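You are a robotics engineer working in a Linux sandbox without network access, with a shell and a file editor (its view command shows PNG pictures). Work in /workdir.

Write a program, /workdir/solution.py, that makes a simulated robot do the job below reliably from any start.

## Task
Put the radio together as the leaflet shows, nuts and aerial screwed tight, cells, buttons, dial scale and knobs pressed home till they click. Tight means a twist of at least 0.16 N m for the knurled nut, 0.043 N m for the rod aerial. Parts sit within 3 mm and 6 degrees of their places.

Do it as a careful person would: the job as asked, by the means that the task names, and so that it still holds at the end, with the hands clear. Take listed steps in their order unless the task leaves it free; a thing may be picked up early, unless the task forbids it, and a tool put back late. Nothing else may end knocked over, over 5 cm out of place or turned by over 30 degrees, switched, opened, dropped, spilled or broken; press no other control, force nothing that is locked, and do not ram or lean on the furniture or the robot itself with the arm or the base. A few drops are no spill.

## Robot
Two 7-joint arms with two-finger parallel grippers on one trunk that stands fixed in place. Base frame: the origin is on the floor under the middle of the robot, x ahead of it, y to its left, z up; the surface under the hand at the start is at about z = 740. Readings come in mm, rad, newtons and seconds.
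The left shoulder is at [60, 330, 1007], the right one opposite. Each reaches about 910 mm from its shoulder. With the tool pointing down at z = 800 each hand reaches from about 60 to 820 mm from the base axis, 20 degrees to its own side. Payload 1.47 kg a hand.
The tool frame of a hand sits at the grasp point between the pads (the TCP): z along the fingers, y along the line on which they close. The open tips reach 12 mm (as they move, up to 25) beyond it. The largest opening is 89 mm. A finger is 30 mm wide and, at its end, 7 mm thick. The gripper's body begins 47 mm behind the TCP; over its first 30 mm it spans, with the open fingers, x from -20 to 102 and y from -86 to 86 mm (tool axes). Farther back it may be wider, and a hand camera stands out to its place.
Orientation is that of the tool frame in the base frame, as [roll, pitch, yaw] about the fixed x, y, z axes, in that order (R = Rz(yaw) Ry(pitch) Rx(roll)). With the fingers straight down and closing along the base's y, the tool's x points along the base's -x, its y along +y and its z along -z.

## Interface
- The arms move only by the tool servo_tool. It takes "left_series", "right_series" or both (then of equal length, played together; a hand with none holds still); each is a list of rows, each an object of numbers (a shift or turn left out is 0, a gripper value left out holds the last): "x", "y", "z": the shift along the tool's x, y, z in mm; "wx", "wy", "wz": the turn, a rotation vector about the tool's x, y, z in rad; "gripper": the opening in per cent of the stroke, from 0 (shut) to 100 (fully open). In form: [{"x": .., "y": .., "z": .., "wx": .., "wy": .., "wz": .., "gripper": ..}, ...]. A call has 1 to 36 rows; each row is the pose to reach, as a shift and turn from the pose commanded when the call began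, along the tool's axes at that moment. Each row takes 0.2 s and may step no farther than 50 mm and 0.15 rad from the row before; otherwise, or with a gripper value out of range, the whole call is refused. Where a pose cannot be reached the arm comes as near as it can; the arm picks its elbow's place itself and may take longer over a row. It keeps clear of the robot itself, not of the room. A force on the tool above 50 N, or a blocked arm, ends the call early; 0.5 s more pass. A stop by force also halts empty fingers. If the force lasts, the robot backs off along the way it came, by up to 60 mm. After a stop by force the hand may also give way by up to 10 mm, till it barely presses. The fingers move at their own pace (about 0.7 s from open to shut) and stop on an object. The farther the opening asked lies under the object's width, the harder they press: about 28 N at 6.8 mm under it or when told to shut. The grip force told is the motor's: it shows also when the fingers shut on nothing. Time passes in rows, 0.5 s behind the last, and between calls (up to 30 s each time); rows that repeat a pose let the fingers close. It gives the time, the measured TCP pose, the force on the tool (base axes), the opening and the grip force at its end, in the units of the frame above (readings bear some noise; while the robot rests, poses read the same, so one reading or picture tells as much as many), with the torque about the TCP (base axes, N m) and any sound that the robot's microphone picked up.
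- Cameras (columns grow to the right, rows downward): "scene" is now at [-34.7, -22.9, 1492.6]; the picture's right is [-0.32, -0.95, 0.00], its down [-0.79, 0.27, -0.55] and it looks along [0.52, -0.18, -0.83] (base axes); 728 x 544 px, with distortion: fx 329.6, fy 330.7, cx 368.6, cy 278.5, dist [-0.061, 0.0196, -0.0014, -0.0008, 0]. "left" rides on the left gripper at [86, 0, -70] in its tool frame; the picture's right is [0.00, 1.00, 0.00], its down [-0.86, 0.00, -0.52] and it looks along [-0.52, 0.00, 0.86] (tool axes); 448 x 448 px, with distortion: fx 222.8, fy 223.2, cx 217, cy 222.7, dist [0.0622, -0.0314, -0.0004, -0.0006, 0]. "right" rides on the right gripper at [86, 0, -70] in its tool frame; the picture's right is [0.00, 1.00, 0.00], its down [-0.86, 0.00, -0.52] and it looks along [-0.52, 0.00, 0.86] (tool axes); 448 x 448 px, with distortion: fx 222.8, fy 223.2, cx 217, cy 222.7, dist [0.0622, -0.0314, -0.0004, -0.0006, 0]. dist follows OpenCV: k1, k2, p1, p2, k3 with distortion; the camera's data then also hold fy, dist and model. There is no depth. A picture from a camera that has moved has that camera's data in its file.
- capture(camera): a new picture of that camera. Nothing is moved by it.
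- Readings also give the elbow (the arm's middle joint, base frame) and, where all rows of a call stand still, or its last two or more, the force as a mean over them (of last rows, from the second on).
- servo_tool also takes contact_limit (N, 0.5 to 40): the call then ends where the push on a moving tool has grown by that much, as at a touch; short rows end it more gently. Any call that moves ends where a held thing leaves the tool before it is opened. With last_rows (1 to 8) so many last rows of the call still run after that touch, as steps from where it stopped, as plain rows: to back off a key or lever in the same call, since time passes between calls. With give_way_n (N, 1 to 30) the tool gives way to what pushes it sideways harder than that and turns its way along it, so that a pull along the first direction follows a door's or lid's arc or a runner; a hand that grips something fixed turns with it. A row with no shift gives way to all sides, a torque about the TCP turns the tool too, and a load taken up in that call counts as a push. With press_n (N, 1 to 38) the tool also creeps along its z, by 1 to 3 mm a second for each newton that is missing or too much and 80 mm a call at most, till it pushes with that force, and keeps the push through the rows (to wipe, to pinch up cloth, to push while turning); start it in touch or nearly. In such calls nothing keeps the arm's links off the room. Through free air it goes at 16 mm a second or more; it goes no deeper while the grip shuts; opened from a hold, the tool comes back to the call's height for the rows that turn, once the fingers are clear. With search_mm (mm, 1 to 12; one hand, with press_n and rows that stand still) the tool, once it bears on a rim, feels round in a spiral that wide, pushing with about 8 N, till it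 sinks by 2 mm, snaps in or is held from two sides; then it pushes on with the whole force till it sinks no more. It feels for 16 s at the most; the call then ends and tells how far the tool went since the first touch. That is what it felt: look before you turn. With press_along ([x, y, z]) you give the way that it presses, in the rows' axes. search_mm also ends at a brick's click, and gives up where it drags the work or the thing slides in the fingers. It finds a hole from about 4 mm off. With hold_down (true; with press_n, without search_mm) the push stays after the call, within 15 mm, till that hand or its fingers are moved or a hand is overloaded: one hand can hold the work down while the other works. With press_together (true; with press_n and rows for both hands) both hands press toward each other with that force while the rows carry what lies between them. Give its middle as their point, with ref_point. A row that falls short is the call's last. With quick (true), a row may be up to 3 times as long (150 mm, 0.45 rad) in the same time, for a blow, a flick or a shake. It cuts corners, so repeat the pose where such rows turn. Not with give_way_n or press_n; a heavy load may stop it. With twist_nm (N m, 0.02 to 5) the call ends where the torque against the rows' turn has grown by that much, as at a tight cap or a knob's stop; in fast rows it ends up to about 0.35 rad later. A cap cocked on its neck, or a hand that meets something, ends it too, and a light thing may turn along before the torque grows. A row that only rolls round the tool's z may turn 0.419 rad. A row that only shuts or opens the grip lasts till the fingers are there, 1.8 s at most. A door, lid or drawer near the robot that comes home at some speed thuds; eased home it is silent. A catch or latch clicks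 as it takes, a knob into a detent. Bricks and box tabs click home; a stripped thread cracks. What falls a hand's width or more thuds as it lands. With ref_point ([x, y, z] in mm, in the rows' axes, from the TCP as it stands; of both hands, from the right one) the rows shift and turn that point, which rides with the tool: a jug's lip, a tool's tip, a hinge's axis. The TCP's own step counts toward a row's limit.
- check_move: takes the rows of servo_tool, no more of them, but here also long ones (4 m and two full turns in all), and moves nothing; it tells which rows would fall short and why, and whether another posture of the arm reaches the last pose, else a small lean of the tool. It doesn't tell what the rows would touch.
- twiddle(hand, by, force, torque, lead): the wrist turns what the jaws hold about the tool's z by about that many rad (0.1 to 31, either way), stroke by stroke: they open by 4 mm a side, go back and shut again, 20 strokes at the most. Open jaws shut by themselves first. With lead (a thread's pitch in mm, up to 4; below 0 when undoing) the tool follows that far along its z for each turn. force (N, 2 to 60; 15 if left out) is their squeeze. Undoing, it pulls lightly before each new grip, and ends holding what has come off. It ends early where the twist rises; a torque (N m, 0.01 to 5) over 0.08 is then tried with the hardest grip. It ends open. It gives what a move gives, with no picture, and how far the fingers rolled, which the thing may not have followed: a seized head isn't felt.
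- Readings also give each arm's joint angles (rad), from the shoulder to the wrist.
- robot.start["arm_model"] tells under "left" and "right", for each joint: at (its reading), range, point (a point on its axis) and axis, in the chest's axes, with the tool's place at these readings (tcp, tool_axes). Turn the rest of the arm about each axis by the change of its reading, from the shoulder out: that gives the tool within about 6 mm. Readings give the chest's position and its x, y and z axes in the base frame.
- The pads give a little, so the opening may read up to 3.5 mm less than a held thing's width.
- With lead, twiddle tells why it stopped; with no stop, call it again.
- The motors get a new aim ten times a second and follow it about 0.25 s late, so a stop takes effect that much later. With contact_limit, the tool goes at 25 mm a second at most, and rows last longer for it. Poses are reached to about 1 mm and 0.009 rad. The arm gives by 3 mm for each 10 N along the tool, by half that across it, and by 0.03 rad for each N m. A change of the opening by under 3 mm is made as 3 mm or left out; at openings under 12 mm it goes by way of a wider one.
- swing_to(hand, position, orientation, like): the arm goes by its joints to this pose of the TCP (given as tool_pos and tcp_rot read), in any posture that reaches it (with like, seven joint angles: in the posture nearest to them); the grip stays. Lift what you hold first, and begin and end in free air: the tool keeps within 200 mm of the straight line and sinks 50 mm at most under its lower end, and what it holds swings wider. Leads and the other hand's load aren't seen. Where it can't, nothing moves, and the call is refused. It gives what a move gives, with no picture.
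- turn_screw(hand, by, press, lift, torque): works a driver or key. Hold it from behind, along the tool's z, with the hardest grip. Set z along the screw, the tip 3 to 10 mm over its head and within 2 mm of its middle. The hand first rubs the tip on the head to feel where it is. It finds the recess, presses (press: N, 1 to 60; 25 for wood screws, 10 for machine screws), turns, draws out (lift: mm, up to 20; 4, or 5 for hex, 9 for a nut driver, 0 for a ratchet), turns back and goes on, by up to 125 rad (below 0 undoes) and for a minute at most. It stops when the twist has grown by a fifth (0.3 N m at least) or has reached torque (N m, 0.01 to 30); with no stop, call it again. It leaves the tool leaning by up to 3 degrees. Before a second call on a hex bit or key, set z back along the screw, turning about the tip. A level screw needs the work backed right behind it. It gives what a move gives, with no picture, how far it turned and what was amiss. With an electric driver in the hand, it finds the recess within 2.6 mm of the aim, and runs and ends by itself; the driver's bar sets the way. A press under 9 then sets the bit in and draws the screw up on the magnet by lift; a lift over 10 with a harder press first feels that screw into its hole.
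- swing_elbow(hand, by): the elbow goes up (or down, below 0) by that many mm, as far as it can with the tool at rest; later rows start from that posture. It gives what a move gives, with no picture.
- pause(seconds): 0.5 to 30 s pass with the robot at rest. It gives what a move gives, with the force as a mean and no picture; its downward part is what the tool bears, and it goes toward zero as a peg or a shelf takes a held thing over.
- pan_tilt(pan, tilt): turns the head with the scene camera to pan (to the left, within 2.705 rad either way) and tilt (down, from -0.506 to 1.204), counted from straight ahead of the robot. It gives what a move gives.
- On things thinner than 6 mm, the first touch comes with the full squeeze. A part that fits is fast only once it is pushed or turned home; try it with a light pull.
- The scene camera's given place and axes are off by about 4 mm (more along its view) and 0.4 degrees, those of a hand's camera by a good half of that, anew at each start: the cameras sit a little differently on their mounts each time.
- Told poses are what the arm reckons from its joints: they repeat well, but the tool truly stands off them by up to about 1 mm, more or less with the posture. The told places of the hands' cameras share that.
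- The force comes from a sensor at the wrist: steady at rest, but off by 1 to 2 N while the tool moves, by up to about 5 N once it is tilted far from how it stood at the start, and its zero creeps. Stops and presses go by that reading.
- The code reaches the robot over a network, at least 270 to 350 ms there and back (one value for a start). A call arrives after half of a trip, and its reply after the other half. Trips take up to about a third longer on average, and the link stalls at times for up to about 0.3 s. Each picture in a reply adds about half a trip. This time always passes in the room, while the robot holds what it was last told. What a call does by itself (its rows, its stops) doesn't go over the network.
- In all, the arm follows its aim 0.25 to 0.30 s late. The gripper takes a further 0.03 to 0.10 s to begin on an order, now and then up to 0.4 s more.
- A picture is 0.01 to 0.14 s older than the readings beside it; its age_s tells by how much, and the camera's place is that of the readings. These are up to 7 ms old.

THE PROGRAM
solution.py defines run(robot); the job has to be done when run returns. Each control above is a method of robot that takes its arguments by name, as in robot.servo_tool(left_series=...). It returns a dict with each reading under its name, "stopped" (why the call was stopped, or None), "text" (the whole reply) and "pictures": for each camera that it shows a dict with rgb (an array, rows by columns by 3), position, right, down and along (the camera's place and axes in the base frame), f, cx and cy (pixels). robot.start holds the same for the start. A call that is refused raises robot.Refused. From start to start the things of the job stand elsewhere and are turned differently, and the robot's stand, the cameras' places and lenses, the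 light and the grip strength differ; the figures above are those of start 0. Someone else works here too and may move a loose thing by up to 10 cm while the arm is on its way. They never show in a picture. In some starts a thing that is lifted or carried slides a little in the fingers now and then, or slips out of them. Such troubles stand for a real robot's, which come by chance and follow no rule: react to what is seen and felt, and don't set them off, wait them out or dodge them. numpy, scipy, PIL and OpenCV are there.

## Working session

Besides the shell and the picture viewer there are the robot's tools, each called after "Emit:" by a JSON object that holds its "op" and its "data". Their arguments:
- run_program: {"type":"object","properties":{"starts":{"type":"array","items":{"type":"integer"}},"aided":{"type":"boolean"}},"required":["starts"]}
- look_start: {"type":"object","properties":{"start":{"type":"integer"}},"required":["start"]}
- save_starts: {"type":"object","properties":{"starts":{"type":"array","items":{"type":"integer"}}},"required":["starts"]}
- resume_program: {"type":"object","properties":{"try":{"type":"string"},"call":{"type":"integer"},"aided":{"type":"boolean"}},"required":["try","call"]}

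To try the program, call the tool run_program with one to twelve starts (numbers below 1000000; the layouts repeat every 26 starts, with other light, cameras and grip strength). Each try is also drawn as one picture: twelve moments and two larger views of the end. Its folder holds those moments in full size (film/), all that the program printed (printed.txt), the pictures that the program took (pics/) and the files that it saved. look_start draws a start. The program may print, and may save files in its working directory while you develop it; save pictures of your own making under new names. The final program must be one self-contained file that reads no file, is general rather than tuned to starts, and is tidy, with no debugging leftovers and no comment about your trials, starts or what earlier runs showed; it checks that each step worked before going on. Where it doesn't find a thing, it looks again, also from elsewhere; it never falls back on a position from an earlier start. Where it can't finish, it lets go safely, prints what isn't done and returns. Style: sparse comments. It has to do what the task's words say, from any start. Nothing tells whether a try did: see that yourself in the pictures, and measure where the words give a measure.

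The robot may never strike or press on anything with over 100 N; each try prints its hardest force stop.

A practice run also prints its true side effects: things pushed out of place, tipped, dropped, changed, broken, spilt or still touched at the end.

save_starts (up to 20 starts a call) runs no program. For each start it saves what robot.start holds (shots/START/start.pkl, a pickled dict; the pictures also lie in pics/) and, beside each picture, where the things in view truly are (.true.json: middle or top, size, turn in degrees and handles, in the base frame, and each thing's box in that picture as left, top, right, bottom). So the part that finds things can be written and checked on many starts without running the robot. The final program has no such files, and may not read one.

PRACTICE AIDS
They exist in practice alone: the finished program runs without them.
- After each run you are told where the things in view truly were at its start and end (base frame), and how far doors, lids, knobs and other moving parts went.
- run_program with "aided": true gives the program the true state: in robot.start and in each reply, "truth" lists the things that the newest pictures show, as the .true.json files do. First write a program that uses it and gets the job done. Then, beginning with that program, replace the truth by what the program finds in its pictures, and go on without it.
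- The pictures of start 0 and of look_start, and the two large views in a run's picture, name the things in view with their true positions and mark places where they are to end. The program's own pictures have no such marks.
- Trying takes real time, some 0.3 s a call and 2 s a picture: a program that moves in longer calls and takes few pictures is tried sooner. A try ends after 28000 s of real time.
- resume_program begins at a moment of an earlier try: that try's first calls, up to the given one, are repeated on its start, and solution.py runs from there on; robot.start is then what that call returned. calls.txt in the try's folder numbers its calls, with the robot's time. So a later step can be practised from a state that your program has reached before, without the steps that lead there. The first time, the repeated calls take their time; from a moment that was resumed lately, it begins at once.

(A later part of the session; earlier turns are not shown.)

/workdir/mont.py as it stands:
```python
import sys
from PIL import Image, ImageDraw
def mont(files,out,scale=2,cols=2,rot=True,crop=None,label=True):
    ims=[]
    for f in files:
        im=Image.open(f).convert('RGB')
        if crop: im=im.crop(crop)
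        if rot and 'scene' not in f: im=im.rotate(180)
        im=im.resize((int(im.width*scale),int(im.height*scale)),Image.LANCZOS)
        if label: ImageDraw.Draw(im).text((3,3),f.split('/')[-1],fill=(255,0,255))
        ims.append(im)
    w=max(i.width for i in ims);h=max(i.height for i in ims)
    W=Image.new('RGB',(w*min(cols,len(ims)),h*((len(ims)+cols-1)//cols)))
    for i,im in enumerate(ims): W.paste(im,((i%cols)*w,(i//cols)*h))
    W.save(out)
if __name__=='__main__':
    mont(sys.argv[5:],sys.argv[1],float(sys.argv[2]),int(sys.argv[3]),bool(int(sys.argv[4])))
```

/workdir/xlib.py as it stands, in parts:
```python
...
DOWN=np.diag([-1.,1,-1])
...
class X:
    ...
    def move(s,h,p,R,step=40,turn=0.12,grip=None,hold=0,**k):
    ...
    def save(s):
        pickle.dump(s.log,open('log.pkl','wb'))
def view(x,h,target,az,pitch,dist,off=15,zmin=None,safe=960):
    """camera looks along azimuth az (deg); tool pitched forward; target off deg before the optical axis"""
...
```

Emit:
{"op": "run_program", "data": {"starts": [0], "aided": true}}

```text
start 0: the program ran to its end; ended at 253 s after 162 calls; force stops 0; side effects: none; picture: runs/006_start0/film.png
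truly, at the start (base frame, mm): radio chassis middle [556.0, -286.0, 796.0], turned -90.0 degrees; transformer middle [701.0, 112.0, 755.0], turned -24.0 degrees; square speaker middle [278.0, -59.0, 750.0], turned -140.0 degrees; amplifier board middle [654.0, -13.0, 783.0], turned -90.0 degrees; tuner board middle [655.0, -89.0, 778.0], turned -90.0 degrees; ferrite rod middle [534.0, 65.0, 754.0], turned -90.0 degrees; radio cabinet middle [683.0, -544.0, 784.0], turned -123.0 degrees; control panel middle [489.0, -553.0, 750.0], turned 86.0 degrees; carrying handle middle [645.0, -295.0, 758.0], turned -90.0 degrees; radio cell middle [759.0, 71.0, 753.0], turned 39.0 degrees; radio cell middle [374.0, 96.0, 753.0], turned 59.0 degrees; radio cell middle [620.0, 113.0, 761.0], turned -40.0 degrees; knurled nut middle [711.0, -270.0, 746.0], turned 161.0 degrees; knurled nut middle [405.0, -104.0, 746.0], turned 156.0 degrees; red band button middle [602.0, -67.0, 754.0], turned -171.0 degrees; yellow band button middle [708.0, -129.0, 746.0], turned -19.0 degrees
truly, at the end (base frame, mm): radio chassis middle [556.0, -286.0, 796.0], turned -90.0 degrees; transformer middle [701.0, 112.0, 755.0], turned -24.0 degrees; amplifier board middle [654.0, -13.0, 783.0], turned -90.0 degrees; tuner board middle [655.0, -89.0, 778.0], turned -90.0 degrees; ferrite rod middle [534.0, 65.0, 754.0], turned -90.0 degrees; radio cabinet middle [678.0, -629.0, 784.0], turned -123.0 degrees; control panel middle [489.0, -553.0, 750.0], turned 86.0 degrees; carrying handle middle [645.0, -295.0, 758.0], turned -90.0 degrees; radio cell middle [759.0, 71.0, 753.0], turned 39.0 degrees; radio cell middle [374.0, 96.0, 753.0], turned 59.0 degrees; radio cell middle [620.0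, 113.0, 761.0], turned -40.0 degrees; knurled nut middle [711.0, -270.0, 746.0], turned 161.0 degrees; knurled nut middle [405.0, -104.0, 746.0], turned 156.0 degrees; red band button middle [602.0, -67.0, 754.0], turned -171.0 degrees; yellow band button middle [708.0, -129.0, 746.0], turned -19.0 degrees; blue band button middle [460.0, -216.0, 746.0], turned -106.0 degrees
truly, parts that move: brown return box inner wall turns from 90 (shut) to 0 (open) degrees: 0 at the start, 0 to 0 on the way, 0 at the end; brown return box right front ear turns from 90 (shut) to 0 (open) degrees: -0 at the start, -0 to -0 on the way, -0 at the end; brown return box wall top turns from 90 (shut) to 0 (open) degrees: -0 at the start, -0 to -0 on the way, -0 at the end
16.0, 16.0, 13.0], 'yaw': -106.0, 'tilt': 0, 'foot_top_z': [740.0, 753.0]}, {'name': 'volume knob', 'centre': [458.0, -291.0, 748.0], 'size': [22.0, 22.0, 16.0], 'yaw': 166.0, 'tilt': 0, 'foot_top_z': [740.0, 755.0]}, {'name': 'tuning knob', 'centre': [494.0, 176.0, 748.0], 'size': [28.0, 28.0, 16.0], 'yaw': -134.0, 'tilt': 0, 'foot_top_z': [740.0, 755.0]}]
move right [ 625.6 -506.4  960. ] err [ 0.  -0.1  1.1] [-0.001 -0.002  0.   ] None [] 223.2 [0.023, 0.445, -0.414, 1.506, 0.185, 1.22, 0.164]
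move right [ 649.7 -522.4  960. ] err [ 0.1 -0.1 -0.2] [-0.001  0.007 -0.003] None [] 229.9 [0.613, 0.499, -0.895, 1.794, 2.803, -0.159, 0.848]
move right [ 649.7 -522.4  885. ] err [-0.2 -0.  -1. ] [ 0.001 -0.002  0.006] None [] 231.5 [0.709, 0.717, -0.981, 1.904, 2.719, 0.061, 1.129]
[{'name': 'tuning knob', 'centre': [494.0, 176.0, 748.0], 'size': [28.0, 28.0, 16.0], 'yaw': -134.0, 'tilt': 0, 'foot_top_z': [740.0, 755.0]}]
move right [ 649.5 -522.4  960. ] err [ 1.4  0.7 -0.2] [-0.001 -0.002 -0.   ] None [] 234.1 [0.654, 0.506, -0.902, 1.838, 2.569, -0.127, 1.11]
move right [ 709.5 -295.   960. ] err [-0.5  0.1  0.2] [ 0.001 -0.    -0.002] None [] 238.5 [0.635, 0.986, -1.216, 1.065, 0.899, 1.587, 2.817]
move right [ 709.5 -295.   888.8] err [-0.7 -0.1  0.7] [ 0.004 -0.002 -0.002] None [] 241.0 [0.698, 1.059, -1.208, 1.216, 0.967, 1.449, 2.759]
[{'name': 'tuning knob', 'centre': [494.0, 176.0, 748.0], 'size': [28.0, 28.0, 16.0], 'yaw': -134.0, 'tilt': 0, 'foot_top_z': [740.0, 755.0]}, {'name': 'rod aerial', 'centre': [658.0, -149.0, 802.0], 'size': [13.0, 13.0, 109.0], 'yaw': -90.0, 'tilt': 0, 'foot_top_z': [748.0, 857.0]}]
move right [ 708.8 -295.1  960. ] err [ 1.  -0.3  0.1] [-0.004  0.006  0.   ] None [] 242.8 [0.628, 0.99, -1.215, 1.051, 0.899, 1.593, 2.819]
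move right [ 645.  -230.5  960. ] err [ 0.1 -0.4 -0.3] [ 0.003 -0.002  0.002] None [] 246.8 [0.949, 0.717, -1.134, 1.463, 0.658, 1.374, 1.354]
move right [ 645.  -230.5  888.8] err [-0.3 -0.3 -0.3] [-0.002  0.003 -0.   ] None [] 248.5 [0.96, 0.796, -1.093, 1.573, 0.735, 1.236, 1.307]
[{'name': 'blue band button', 'centre': [460.0, -216.0, 746.0], 'size': [16.0, 16.0, 13.0], 'yaw': -106.0, 'tilt': 0, 'foot_top_z': [740.0, 753.0]}, {'name': 'volume knob', 'centre': [458.0, -291.0, 748.0], 'size': [22.0, 22.0, 16.0], 'yaw': 166.0, 'tilt': 0, 'foot_top_z': [740.0, 755.0]}]
move right [ 500 -400 1050] err [-0.3  0.4  0.3] [-0.004 -0.002  0.002] None [] 252.8 [1.347, 0.721, -1.932, 1.887, 0.663, 1.557, 2.44]
```

```bash
cd /workdir; grep -v '^move' runs/006_start0/printed.txt | cut -c1-250 | grep -v '^\[' | head -20; grep -o "{'name': 'dial[^}]*}" runs/006_start0/printed.txt | head -1; F=($(ls runs/006_start0/pics/*_right.png)); echo ${#F[@]}; python3 mont.py tmp/a.png 2 2 1 ${F[@]:1:4};  python3 mont.py tmp/b.png 2 2 1 ${F[@]:8:4}; python3 mont.py tmp/c.png 2 2 1 ${F[@]:14:4}
```

```text
every row is in reach
right hand would fall short: row 1, 2, 3, 4, 5, 6, 7 (row 1: joint 7 at its end (1 is at the shoulder); short by 4.0 mm and 0.07 rad; another posture of the arm reaches the last pose)
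right hand would fall short: row 20 (row 20: joint 7 at its end (1 is at the shoulder); short by 6.0 mm and 0.105 rad; another posture of the arm reaches the last pose)
right hand would fall short: row 1, 2, 3, 4, 5 (row 1: joint 7 at its end (1 is at the shoulder); short by 2.0 mm and 0.087 rad; another posture of the arm reaches the last pose)
right hand would fall short: row 4, 5, 6, 7, 8, 9, 10, 11, 12, 13, 14 (row 4: joint 7 at its end (1 is at the shoulder); short by 8.0 mm and 0.14 rad; another posture of the arm reaches the last pose)
right hand would fall short: row 11 (row 11: the arm is stretched; short by 21.0 mm and 0.105 rad; no clear posture reaches the last pose from here; it does with the tool turned by [0.105, -0.506, 0.0] rad about the base axes)
refused it found no way there; nothing moved
right hand would fall short: row 17, 18, 19, 20, 21, 22 (row 17: joint 7 at its end (1 is at the shoulder); short by 11.0 mm and 0.122 rad; another posture of the arm reaches the last pose)
{'name': 'dial scale', 'centre': [534.0, -41.0, 758.0], 'size': [68.0, 18.0, 4.0], 'yaw': -90.0, 'tilt': 0, 'foot_top_z': [756.0, 760.0]}
32
```

View /workdir/tmp/a.png

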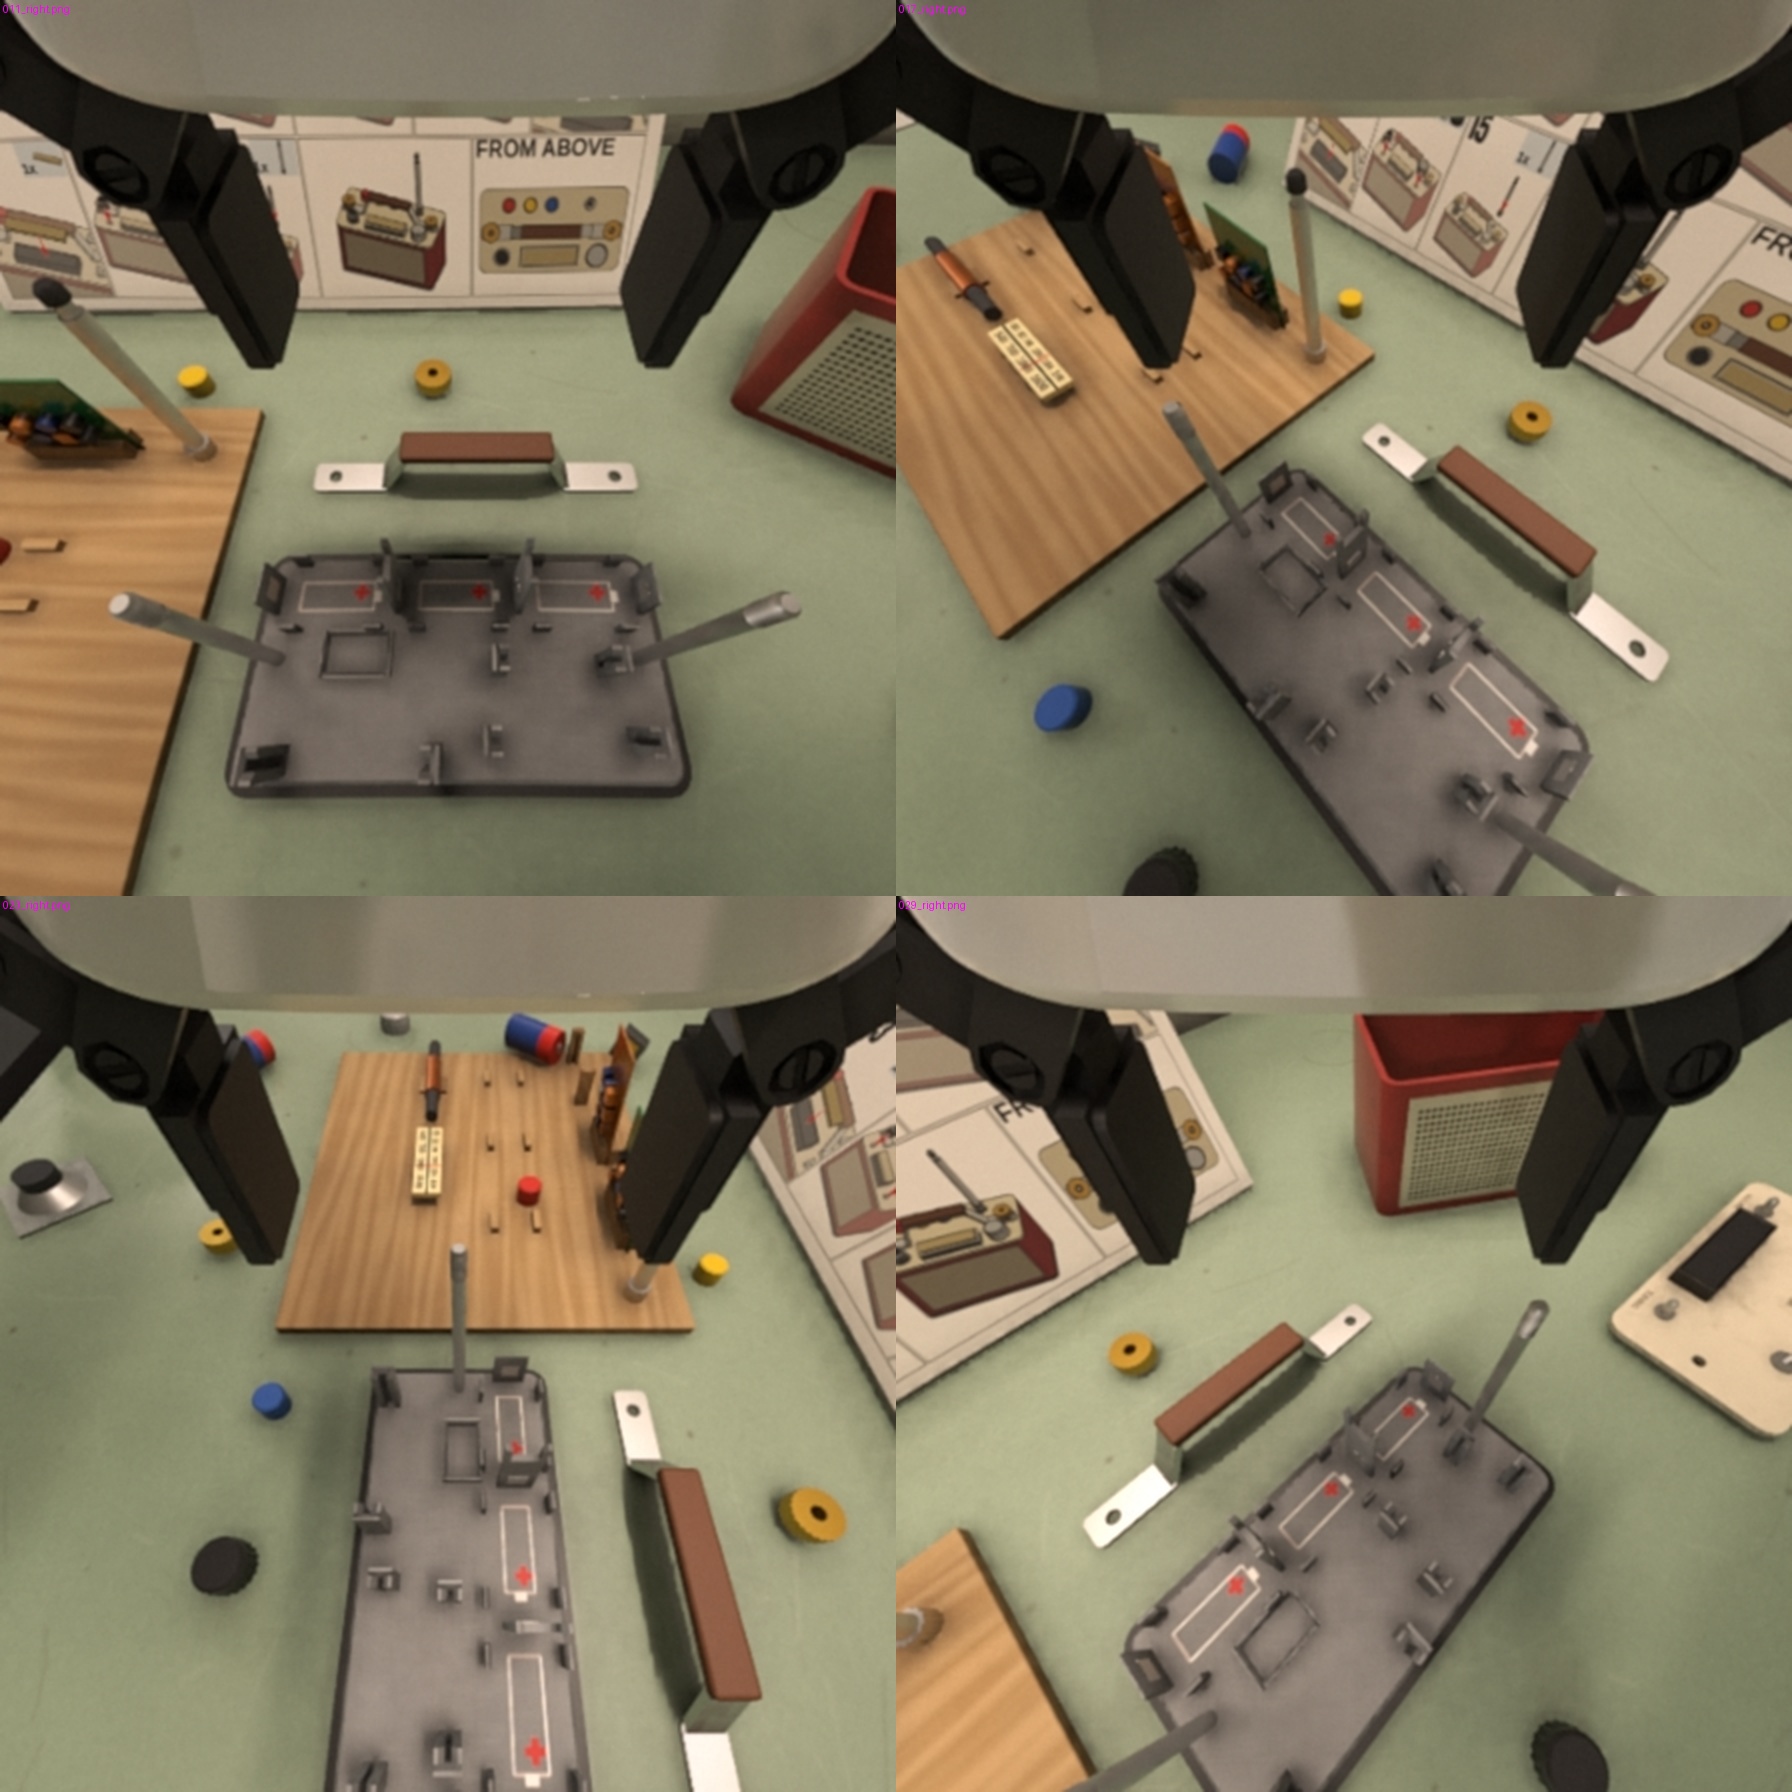

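View /workdir/tmp/b.png

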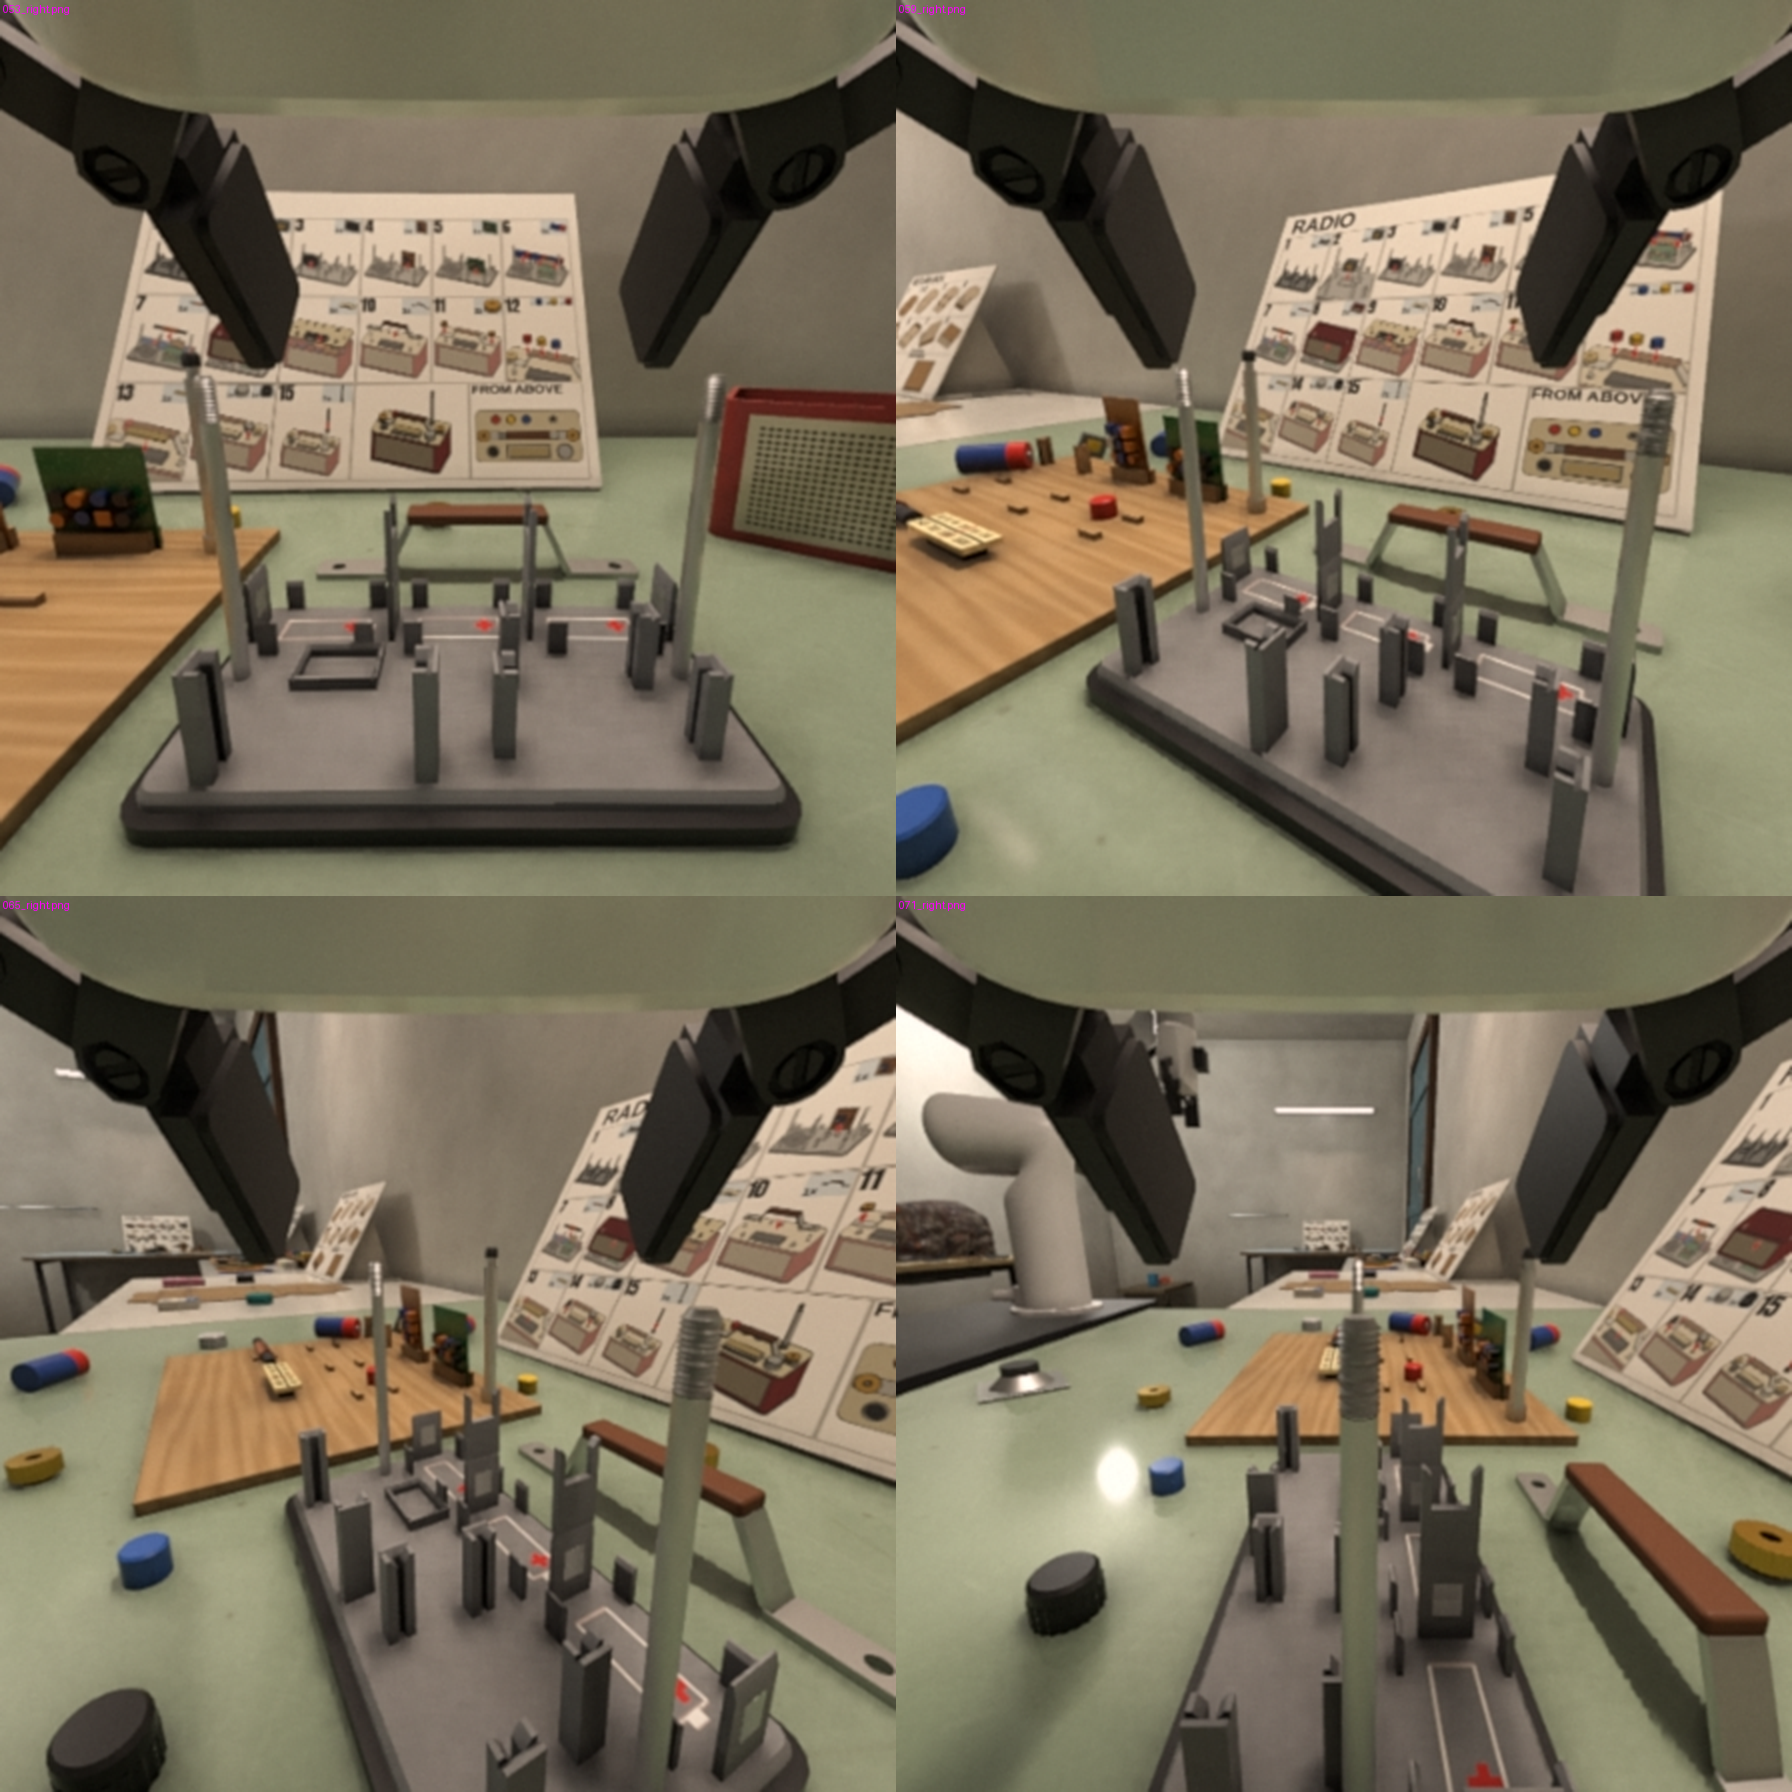

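```bash
cd /workdir; F=($(ls runs/006_start0/pics/*_right.png)); echo ${F[@]##*/}; python3 mont.py tmp/a.png 2 2 1 ${F[19]} ${F[21]} ${F[23]} ${F[25]};  python3 mont.py tmp/b.png 1.5 3 1 ${F[@]:26:6}
```

```text
000_right.png 011_right.png 017_right.png 023_right.png 029_right.png 035_right.png 041_right.png 047_right.png 053_right.png 059_right.png 065_right.png 071_right.png 077_right.png 083_right.png 089_right.png 095_right.png 101_right.png 107_right.png 113_right.png 118_right.png 124_right.png 130_right.png 136_right.png 141_right.png 147_right.png 153_right.png 158_right.png 166_right.png 172_right.png 178_right.png 183_right.png 189_right.png
```

View /workdir/tmp/a.png

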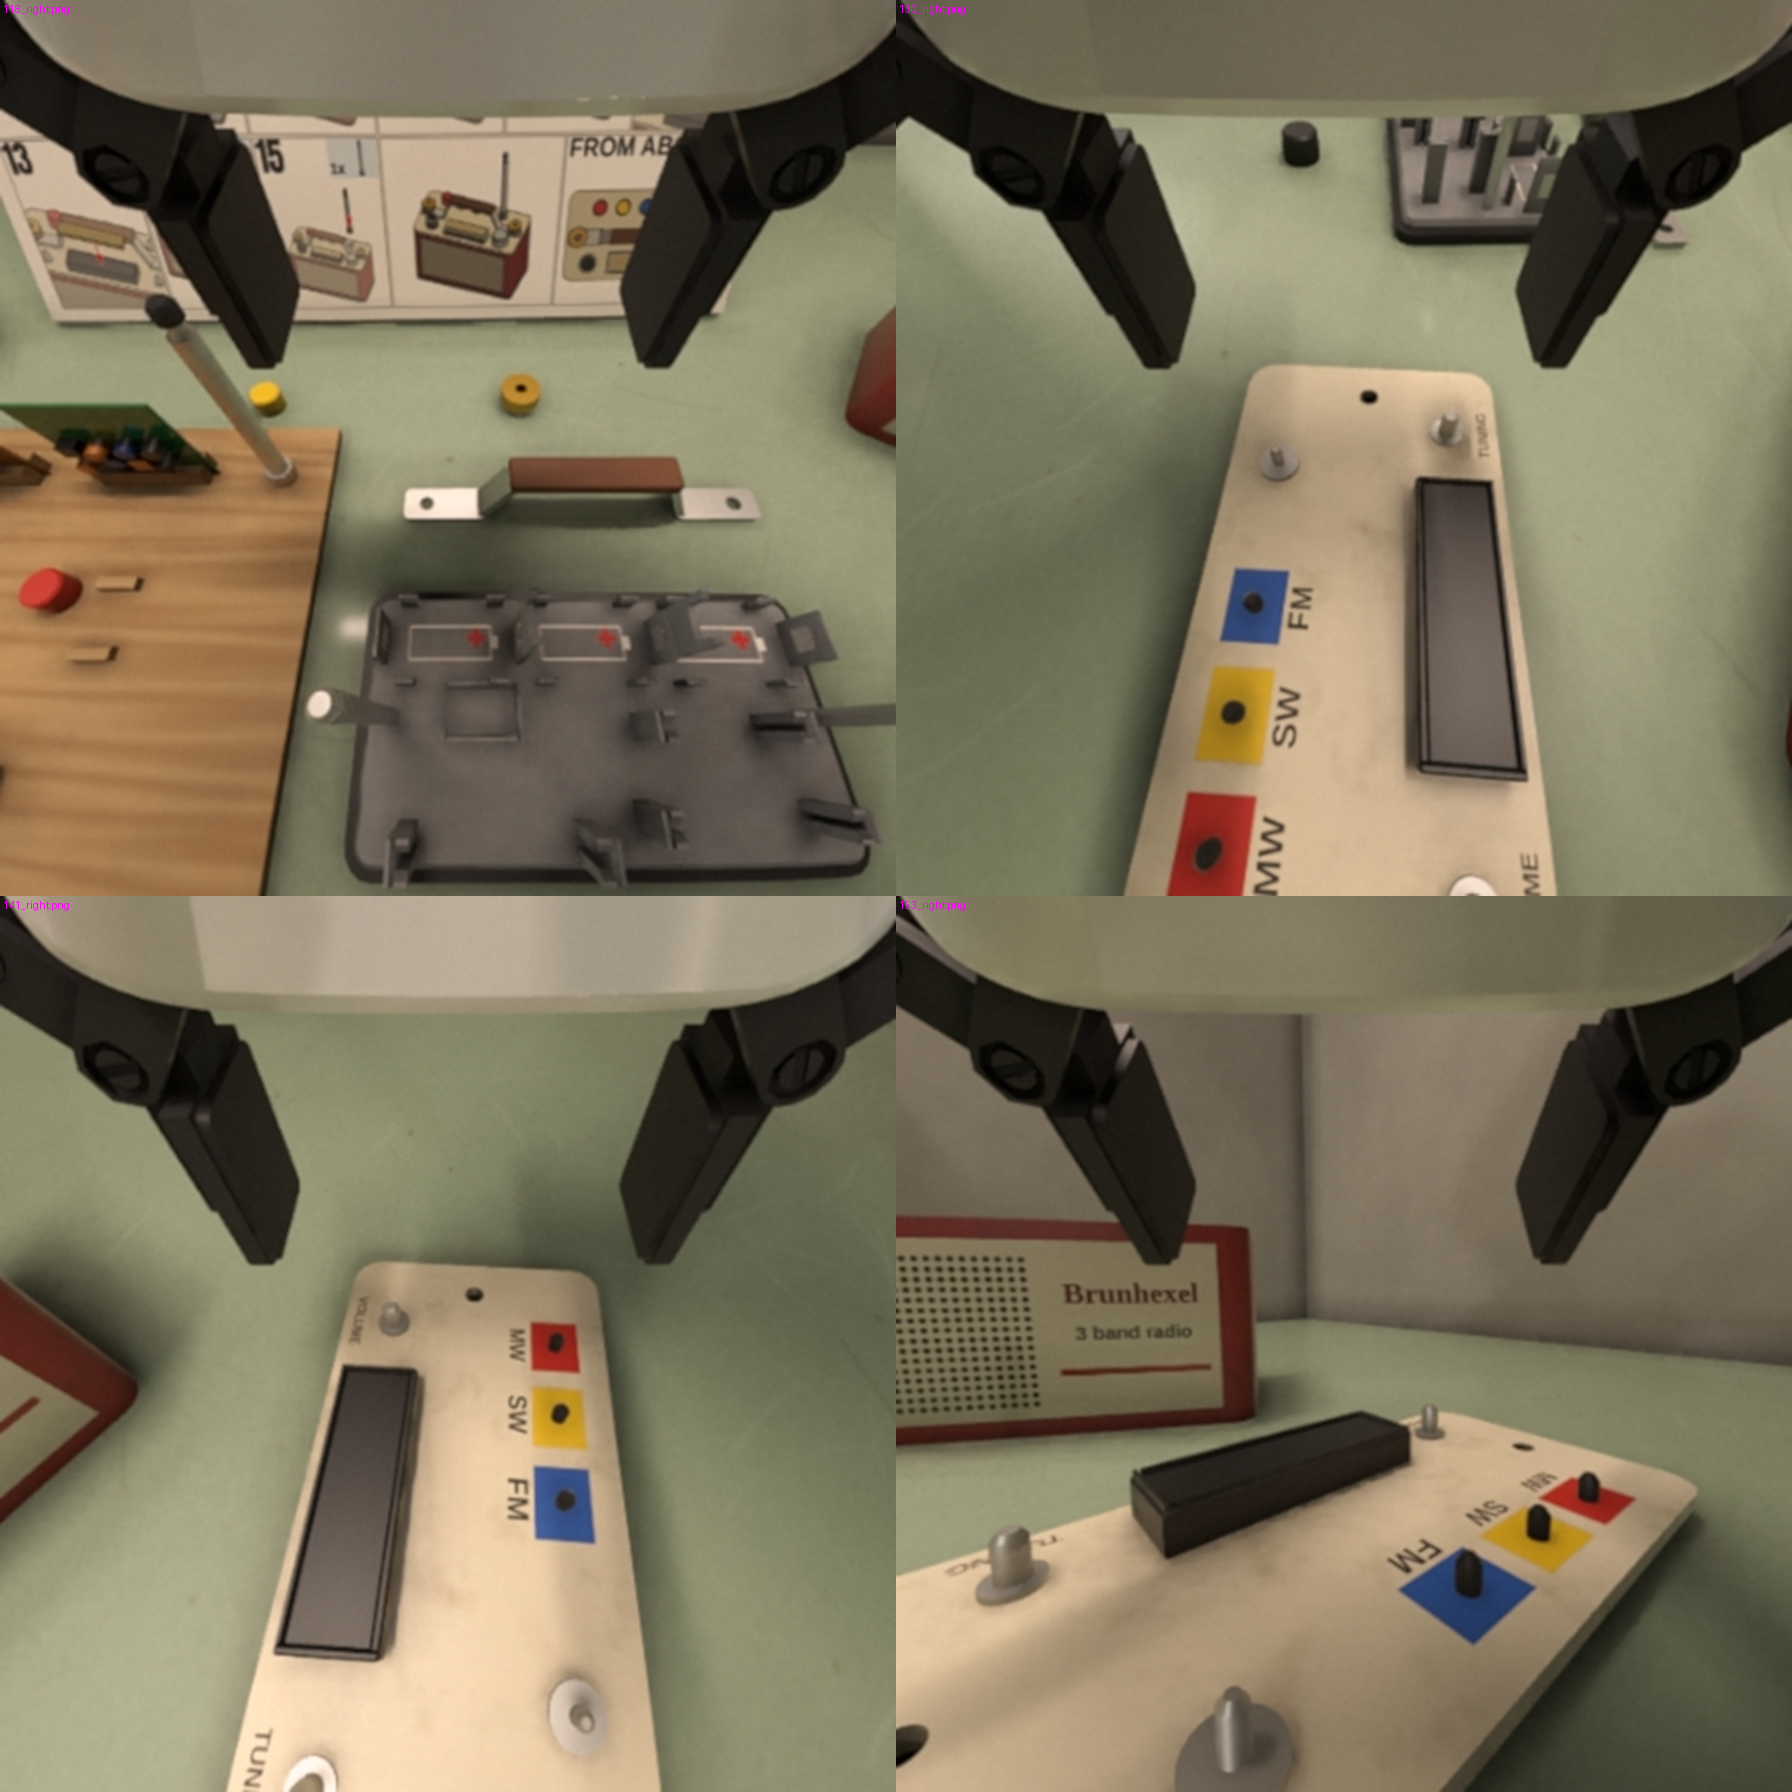

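View /workdir/tmp/b.png

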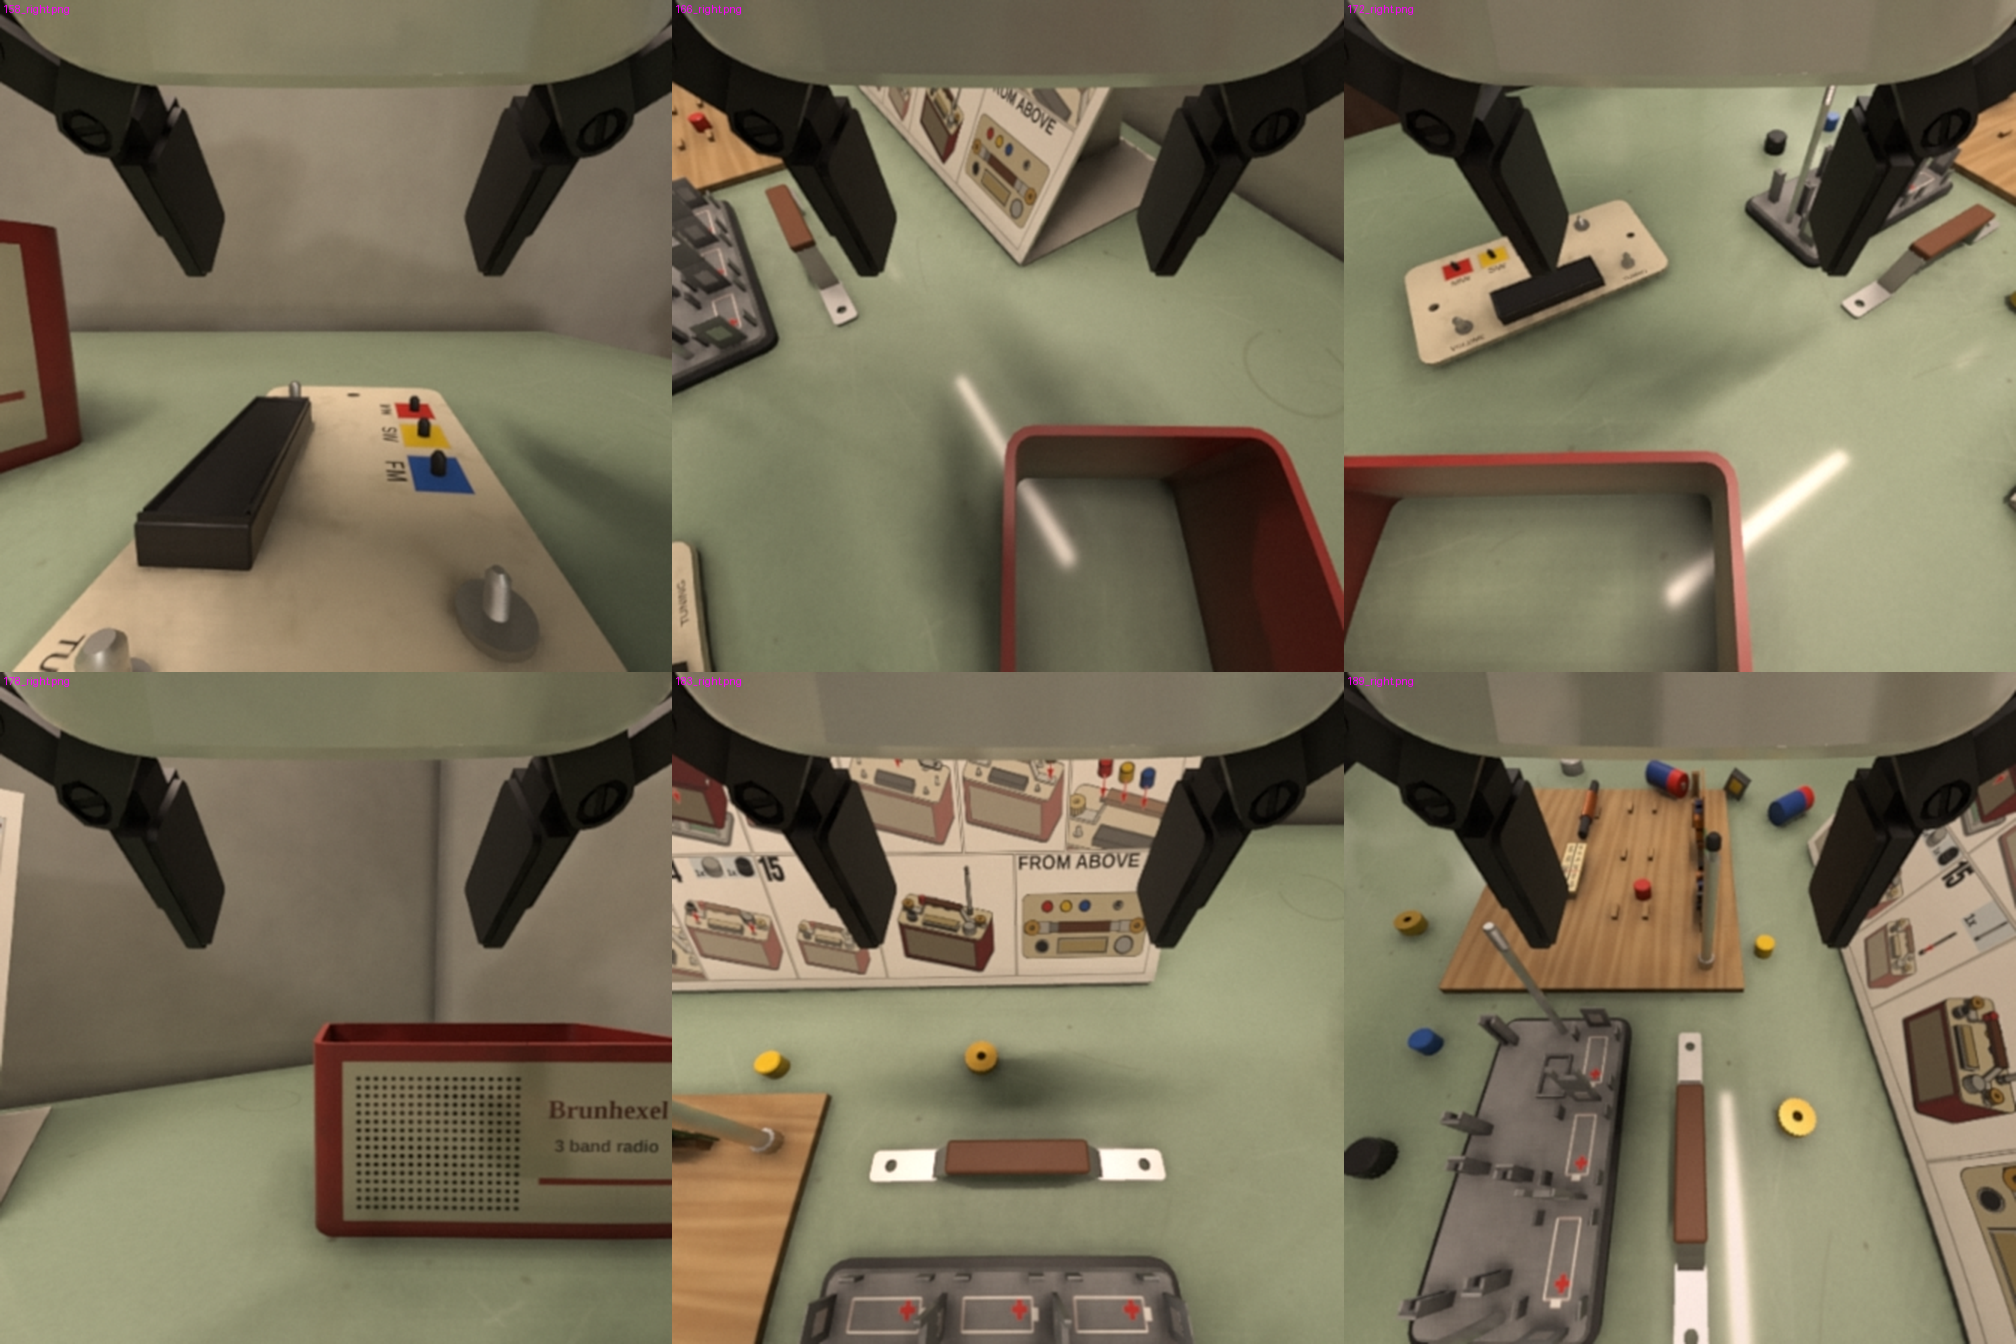

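```bash
cd /workdir; cat > e4.py <<'E'
def run(robot):
    x=X(robot)
    x.move('right',[300,-600,1100],DOWN)
    h='left'
    for az,p in ((0,0),(-50,45),(-90,55)): view(x,h,[278,-59,750],az,p,110,15 if p else 0)
    for az,p in ((0,0),(-31,45),(-80,45)): view(x,h,[374,96,753],az,p,110,15 if p else 0)
    for az,p in ((0,0),(-30,45)): view(x,h,[494,176,748],az,p,100,15 if p else 0)
    for az,p in ((0,0),(-30,45)): view(x,h,[405,-104,748],az,p,100,15 if p else 0)
    for az,p in ((0,0),(0,45),(-90,45)): view(x,h,[534,-41,758],az,p,100,15 if p else 0)
    for az,p in ((0,0),(0,45)): view(x,h,[534,65,754],az,p,110,15 if p else 0)
    for az,p in ((0,0),(-24,45),(-80,40),(60,10)): view(x,h,[701,112,755],az,p,120,15 if p else 0)
    for az,p in ((0,45),(-45,45),(0,0),(-90,10)): view(x,h,[654,-13,783],az,p,140,20)
    for az,p in ((0,45),(-20,45)): view(x,h,[655,-89,778],az,p,140,20)
    for az,p in ((-20,50),): view(x,h,[658,-149,800],az,p,150,15)
    x.move(h,[400,200,1050],DOWN)
    x.save()
E
cat xlib.py e4.py > solution.py
```

```text
(no output)
```

Emit:
{"op": "run_program", "data": {"starts": [0]}}

```text
start 0: the program ran to its end; ended at 188 s after 122 calls; force stops 0; side effects: none; picture: runs/007_start0/film.png
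truly, at the start (base frame, mm): radio chassis middle [556.0, -286.0, 796.0], turned -90.0 degrees; transformer middle [701.0, 112.0, 755.0], turned -24.0 degrees; square speaker middle [278.0, -59.0, 750.0], turned -140.0 degrees; amplifier board middle [654.0, -13.0, 783.0], turned -90.0 degrees; tuner board middle [655.0, -89.0, 778.0], turned -90.0 degrees; ferrite rod middle [534.0, 65.0, 754.0], turned -90.0 degrees; radio cabinet middle [683.0, -544.0, 784.0], turned -123.0 degrees; control panel middle [489.0, -553.0, 750.0], turned 86.0 degrees; carrying handle middle [645.0, -295.0, 758.0], turned -90.0 degrees; radio cell middle [759.0, 71.0, 753.0], turned 39.0 degrees; radio cell middle [374.0, 96.0, 753.0], turned 59.0 degrees; radio cell middle [620.0, 113.0, 761.0], turned -40.0 degrees; knurled nut middle [711.0, -270.0, 746.0], turned 161.0 degrees; knurled nut middle [405.0, -104.0, 746.0], turned 156.0 degrees; red band button middle [602.0, -67.0, 754.0], turned -171.0 degrees; yellow band button middle [708.0, -129.0, 746.0], turned -19.0 degrees
truly, at the end (base frame, mm): radio chassis middle [556.0, -286.0, 796.0], turned -90.0 degrees; transformer middle [701.0, 112.0, 755.0], turned -24.0 degrees; square speaker middle [278.0, -59.0, 750.0], turned -140.0 degrees; amplifier board middle [654.0, -13.0, 783.0], turned -90.0 degrees; tuner board middle [655.0, -89.0, 778.0], turned -90.0 degrees; ferrite rod middle [534.0, 65.0, 754.0], turned -90.0 degrees; radio cabinet middle [683.0, -544.0, 784.0], turned -123.0 degrees; control panel middle [489.0, -553.0, 750.0], turned 86.0 degrees; carrying handle middle [645.0, -295.0, 758.0], turned -90.0 degrees; radio cell middle [759.0, 71.0, 753.0], turned 39.0 degrees; radio cell middle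 [421.0, 53.0, 753.0], turned 125.0 degrees; radio cell middle [620.0, 113.0, 761.0], turned -40.0 degrees; knurled nut middle [711.0, -270.0, 746.0], turned 161.0 degrees; knurled nut middle [405.0, -104.0, 746.0], turned 156.0 degrees; red band button middle [602.0, -67.0, 754.0], turned -171.0 degrees; yellow band button middle [708.0, -129.0, 746.0], turned -19.0 degrees
one [] 156.8 [0.494, 0.394, 0.112, 1.782, -1.059, 0.517, -1.726]
move left [648.  -13.  872.3] err [0.2 0.  0.3] [-0.006 -0.004 -0.004] None [] 158.6 [0.55, 0.539, 0.016, 1.787, -1.319, 0.401, -1.428]
move left [648.2 -13.  960. ] err [-0.2 -0.4 -0.7] [-0.     0.002  0.   ] None [] 160.6 [0.485, 0.393, 0.113, 1.789, -1.077, 0.494, -1.709]
move left [649.8  -8.8 960. ] err [0.8 0.5 0.7] [-0.     0.001 -0.001] None [] 163.2 [-0.379, 0.593, 0.916, 1.901, -0.728, 0.155, -2.976]
move left [649.8  -8.8 872.3] err [-0.4  0.1  0.1] [-0.001 -0.    -0.001] None [] 165.1 [-0.195, 0.716, 0.644, 1.857, -1.122, -0.016, -2.627]
move left [649.4  -8.7 960. ] err [ 0.  -0.4  0. ] [0.003 0.002 0.001] None [] 167.1 [-0.449, 0.661, 1.011, 1.876, -0.929, 0.213, -2.838]
left hand would fall short: row 9, 10 (row 9: the arm is stretched; short by 4.0 mm and 0.07 rad; no clear posture reaches the last pose from here; it does with the tool turned by [0.0, -0.524, 0.0] rad about the base axes)
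refused it found no way there; nothing moved
left hand would fall short: row 4, 5, 6, 7, 8, 9 (row 4: joint 7 at its end (1 is at the shoulder); short by 5.0 mm and 0.105 rad; another posture of the arm reaches the last pose)
refused it found no way there; nothing moved
move left [649. -89. 960.] err [ 0.9  1.2 -0.1] [ 0.    -0.008  0.004] None [] 171.0 [0.374, 0.59, 0.449, 1.532, -1.211, 0.761, -1.651]
move left [649.  -89.  867.3] err [-1.2 -2.  -0.1] [ 0.     0.002 -0.003] None [] 172.9 [0.426, 0.719, 0.365, 1.553, -1.374, 0.67, -1.463]
move left [647.8 -91.  960. ] err [ 0.3  0.  -0.1] [-0.002  0.    -0.004] None [] 175.1 [0.382, 0.59, 0.44, 1.531, -1.19, 0.752, -1.67]
move left [649.4 -87.  960. ] err [0.  0.7 0.9] [-0.003  0.     0.006] None [] 177.0 [0.197, 0.55, 0.508, 1.658, -1.178, 0.422, -1.974]
move left [649.4 -87.  867.3] err [ 0.2  0.1 -0.9] [-0.001  0.006 -0.   ] None [] 178.9 [0.302, 0.695, 0.354, 1.635, -1.456, 0.319, -1.688]
move left [649.6 -86.9 960. ] err [-1.1 -0.4 -0.9] [ 0.002  0.001 -0.002] None [] 180.8 [0.206, 0.55, 0.499, 1.658, -1.155, 0.417, -1.997]
move left [ 631.4 -139.3  960. ] err [0.9 0.2 0.6] [ 0.004 -0.009  0.003] None [] 182.6 [0.351, 0.593, 0.447, 1.588, -1.386, 0.461, -1.733]
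move left [ 631.4 -139.3  881.5] err [-1.   0.2  0.2] [-0.003  0.003 -0.005] None [] 184.2 [0.412, 0.709, 0.351, 1.578, -1.611, 0.393, -1.491]
move left [ 400  200 1050] err [-0.6 -0.9  0.2] [-0.004 -0.001  0.002] None [] 188.2 [-0.155, -0.44, 0.424, 2.185, 0.182, 1.361, -2.944]
```

```bash
cd /workdir; F=($(ls runs/007_start0/pics/*_left.png)); echo ${F[@]##*/}; python3 -c "
from mont import mont
import glob
F=sorted(glob.glob('runs/007_start0/pics/*_left.png'))[1:]
mont(F[:12],'tmp/a.png',2,4,True,(100,30,340,270))
mont(F[12:],'tmp/b.png',2,4,True,(100,30,340,270))
"
```

```text
000_left.png 006_left.png 012_left.png 019_left.png 025_left.png 032_left.png 038_left.png 044_left.png 051_left.png 057_left.png 063_left.png 070_left.png 076_left.png 082_left.png 088_left.png 094_left.png 102_left.png 108_left.png 114_left.png 120_left.png 126_left.png 135_left.png 141_left.png 146_left.png
```

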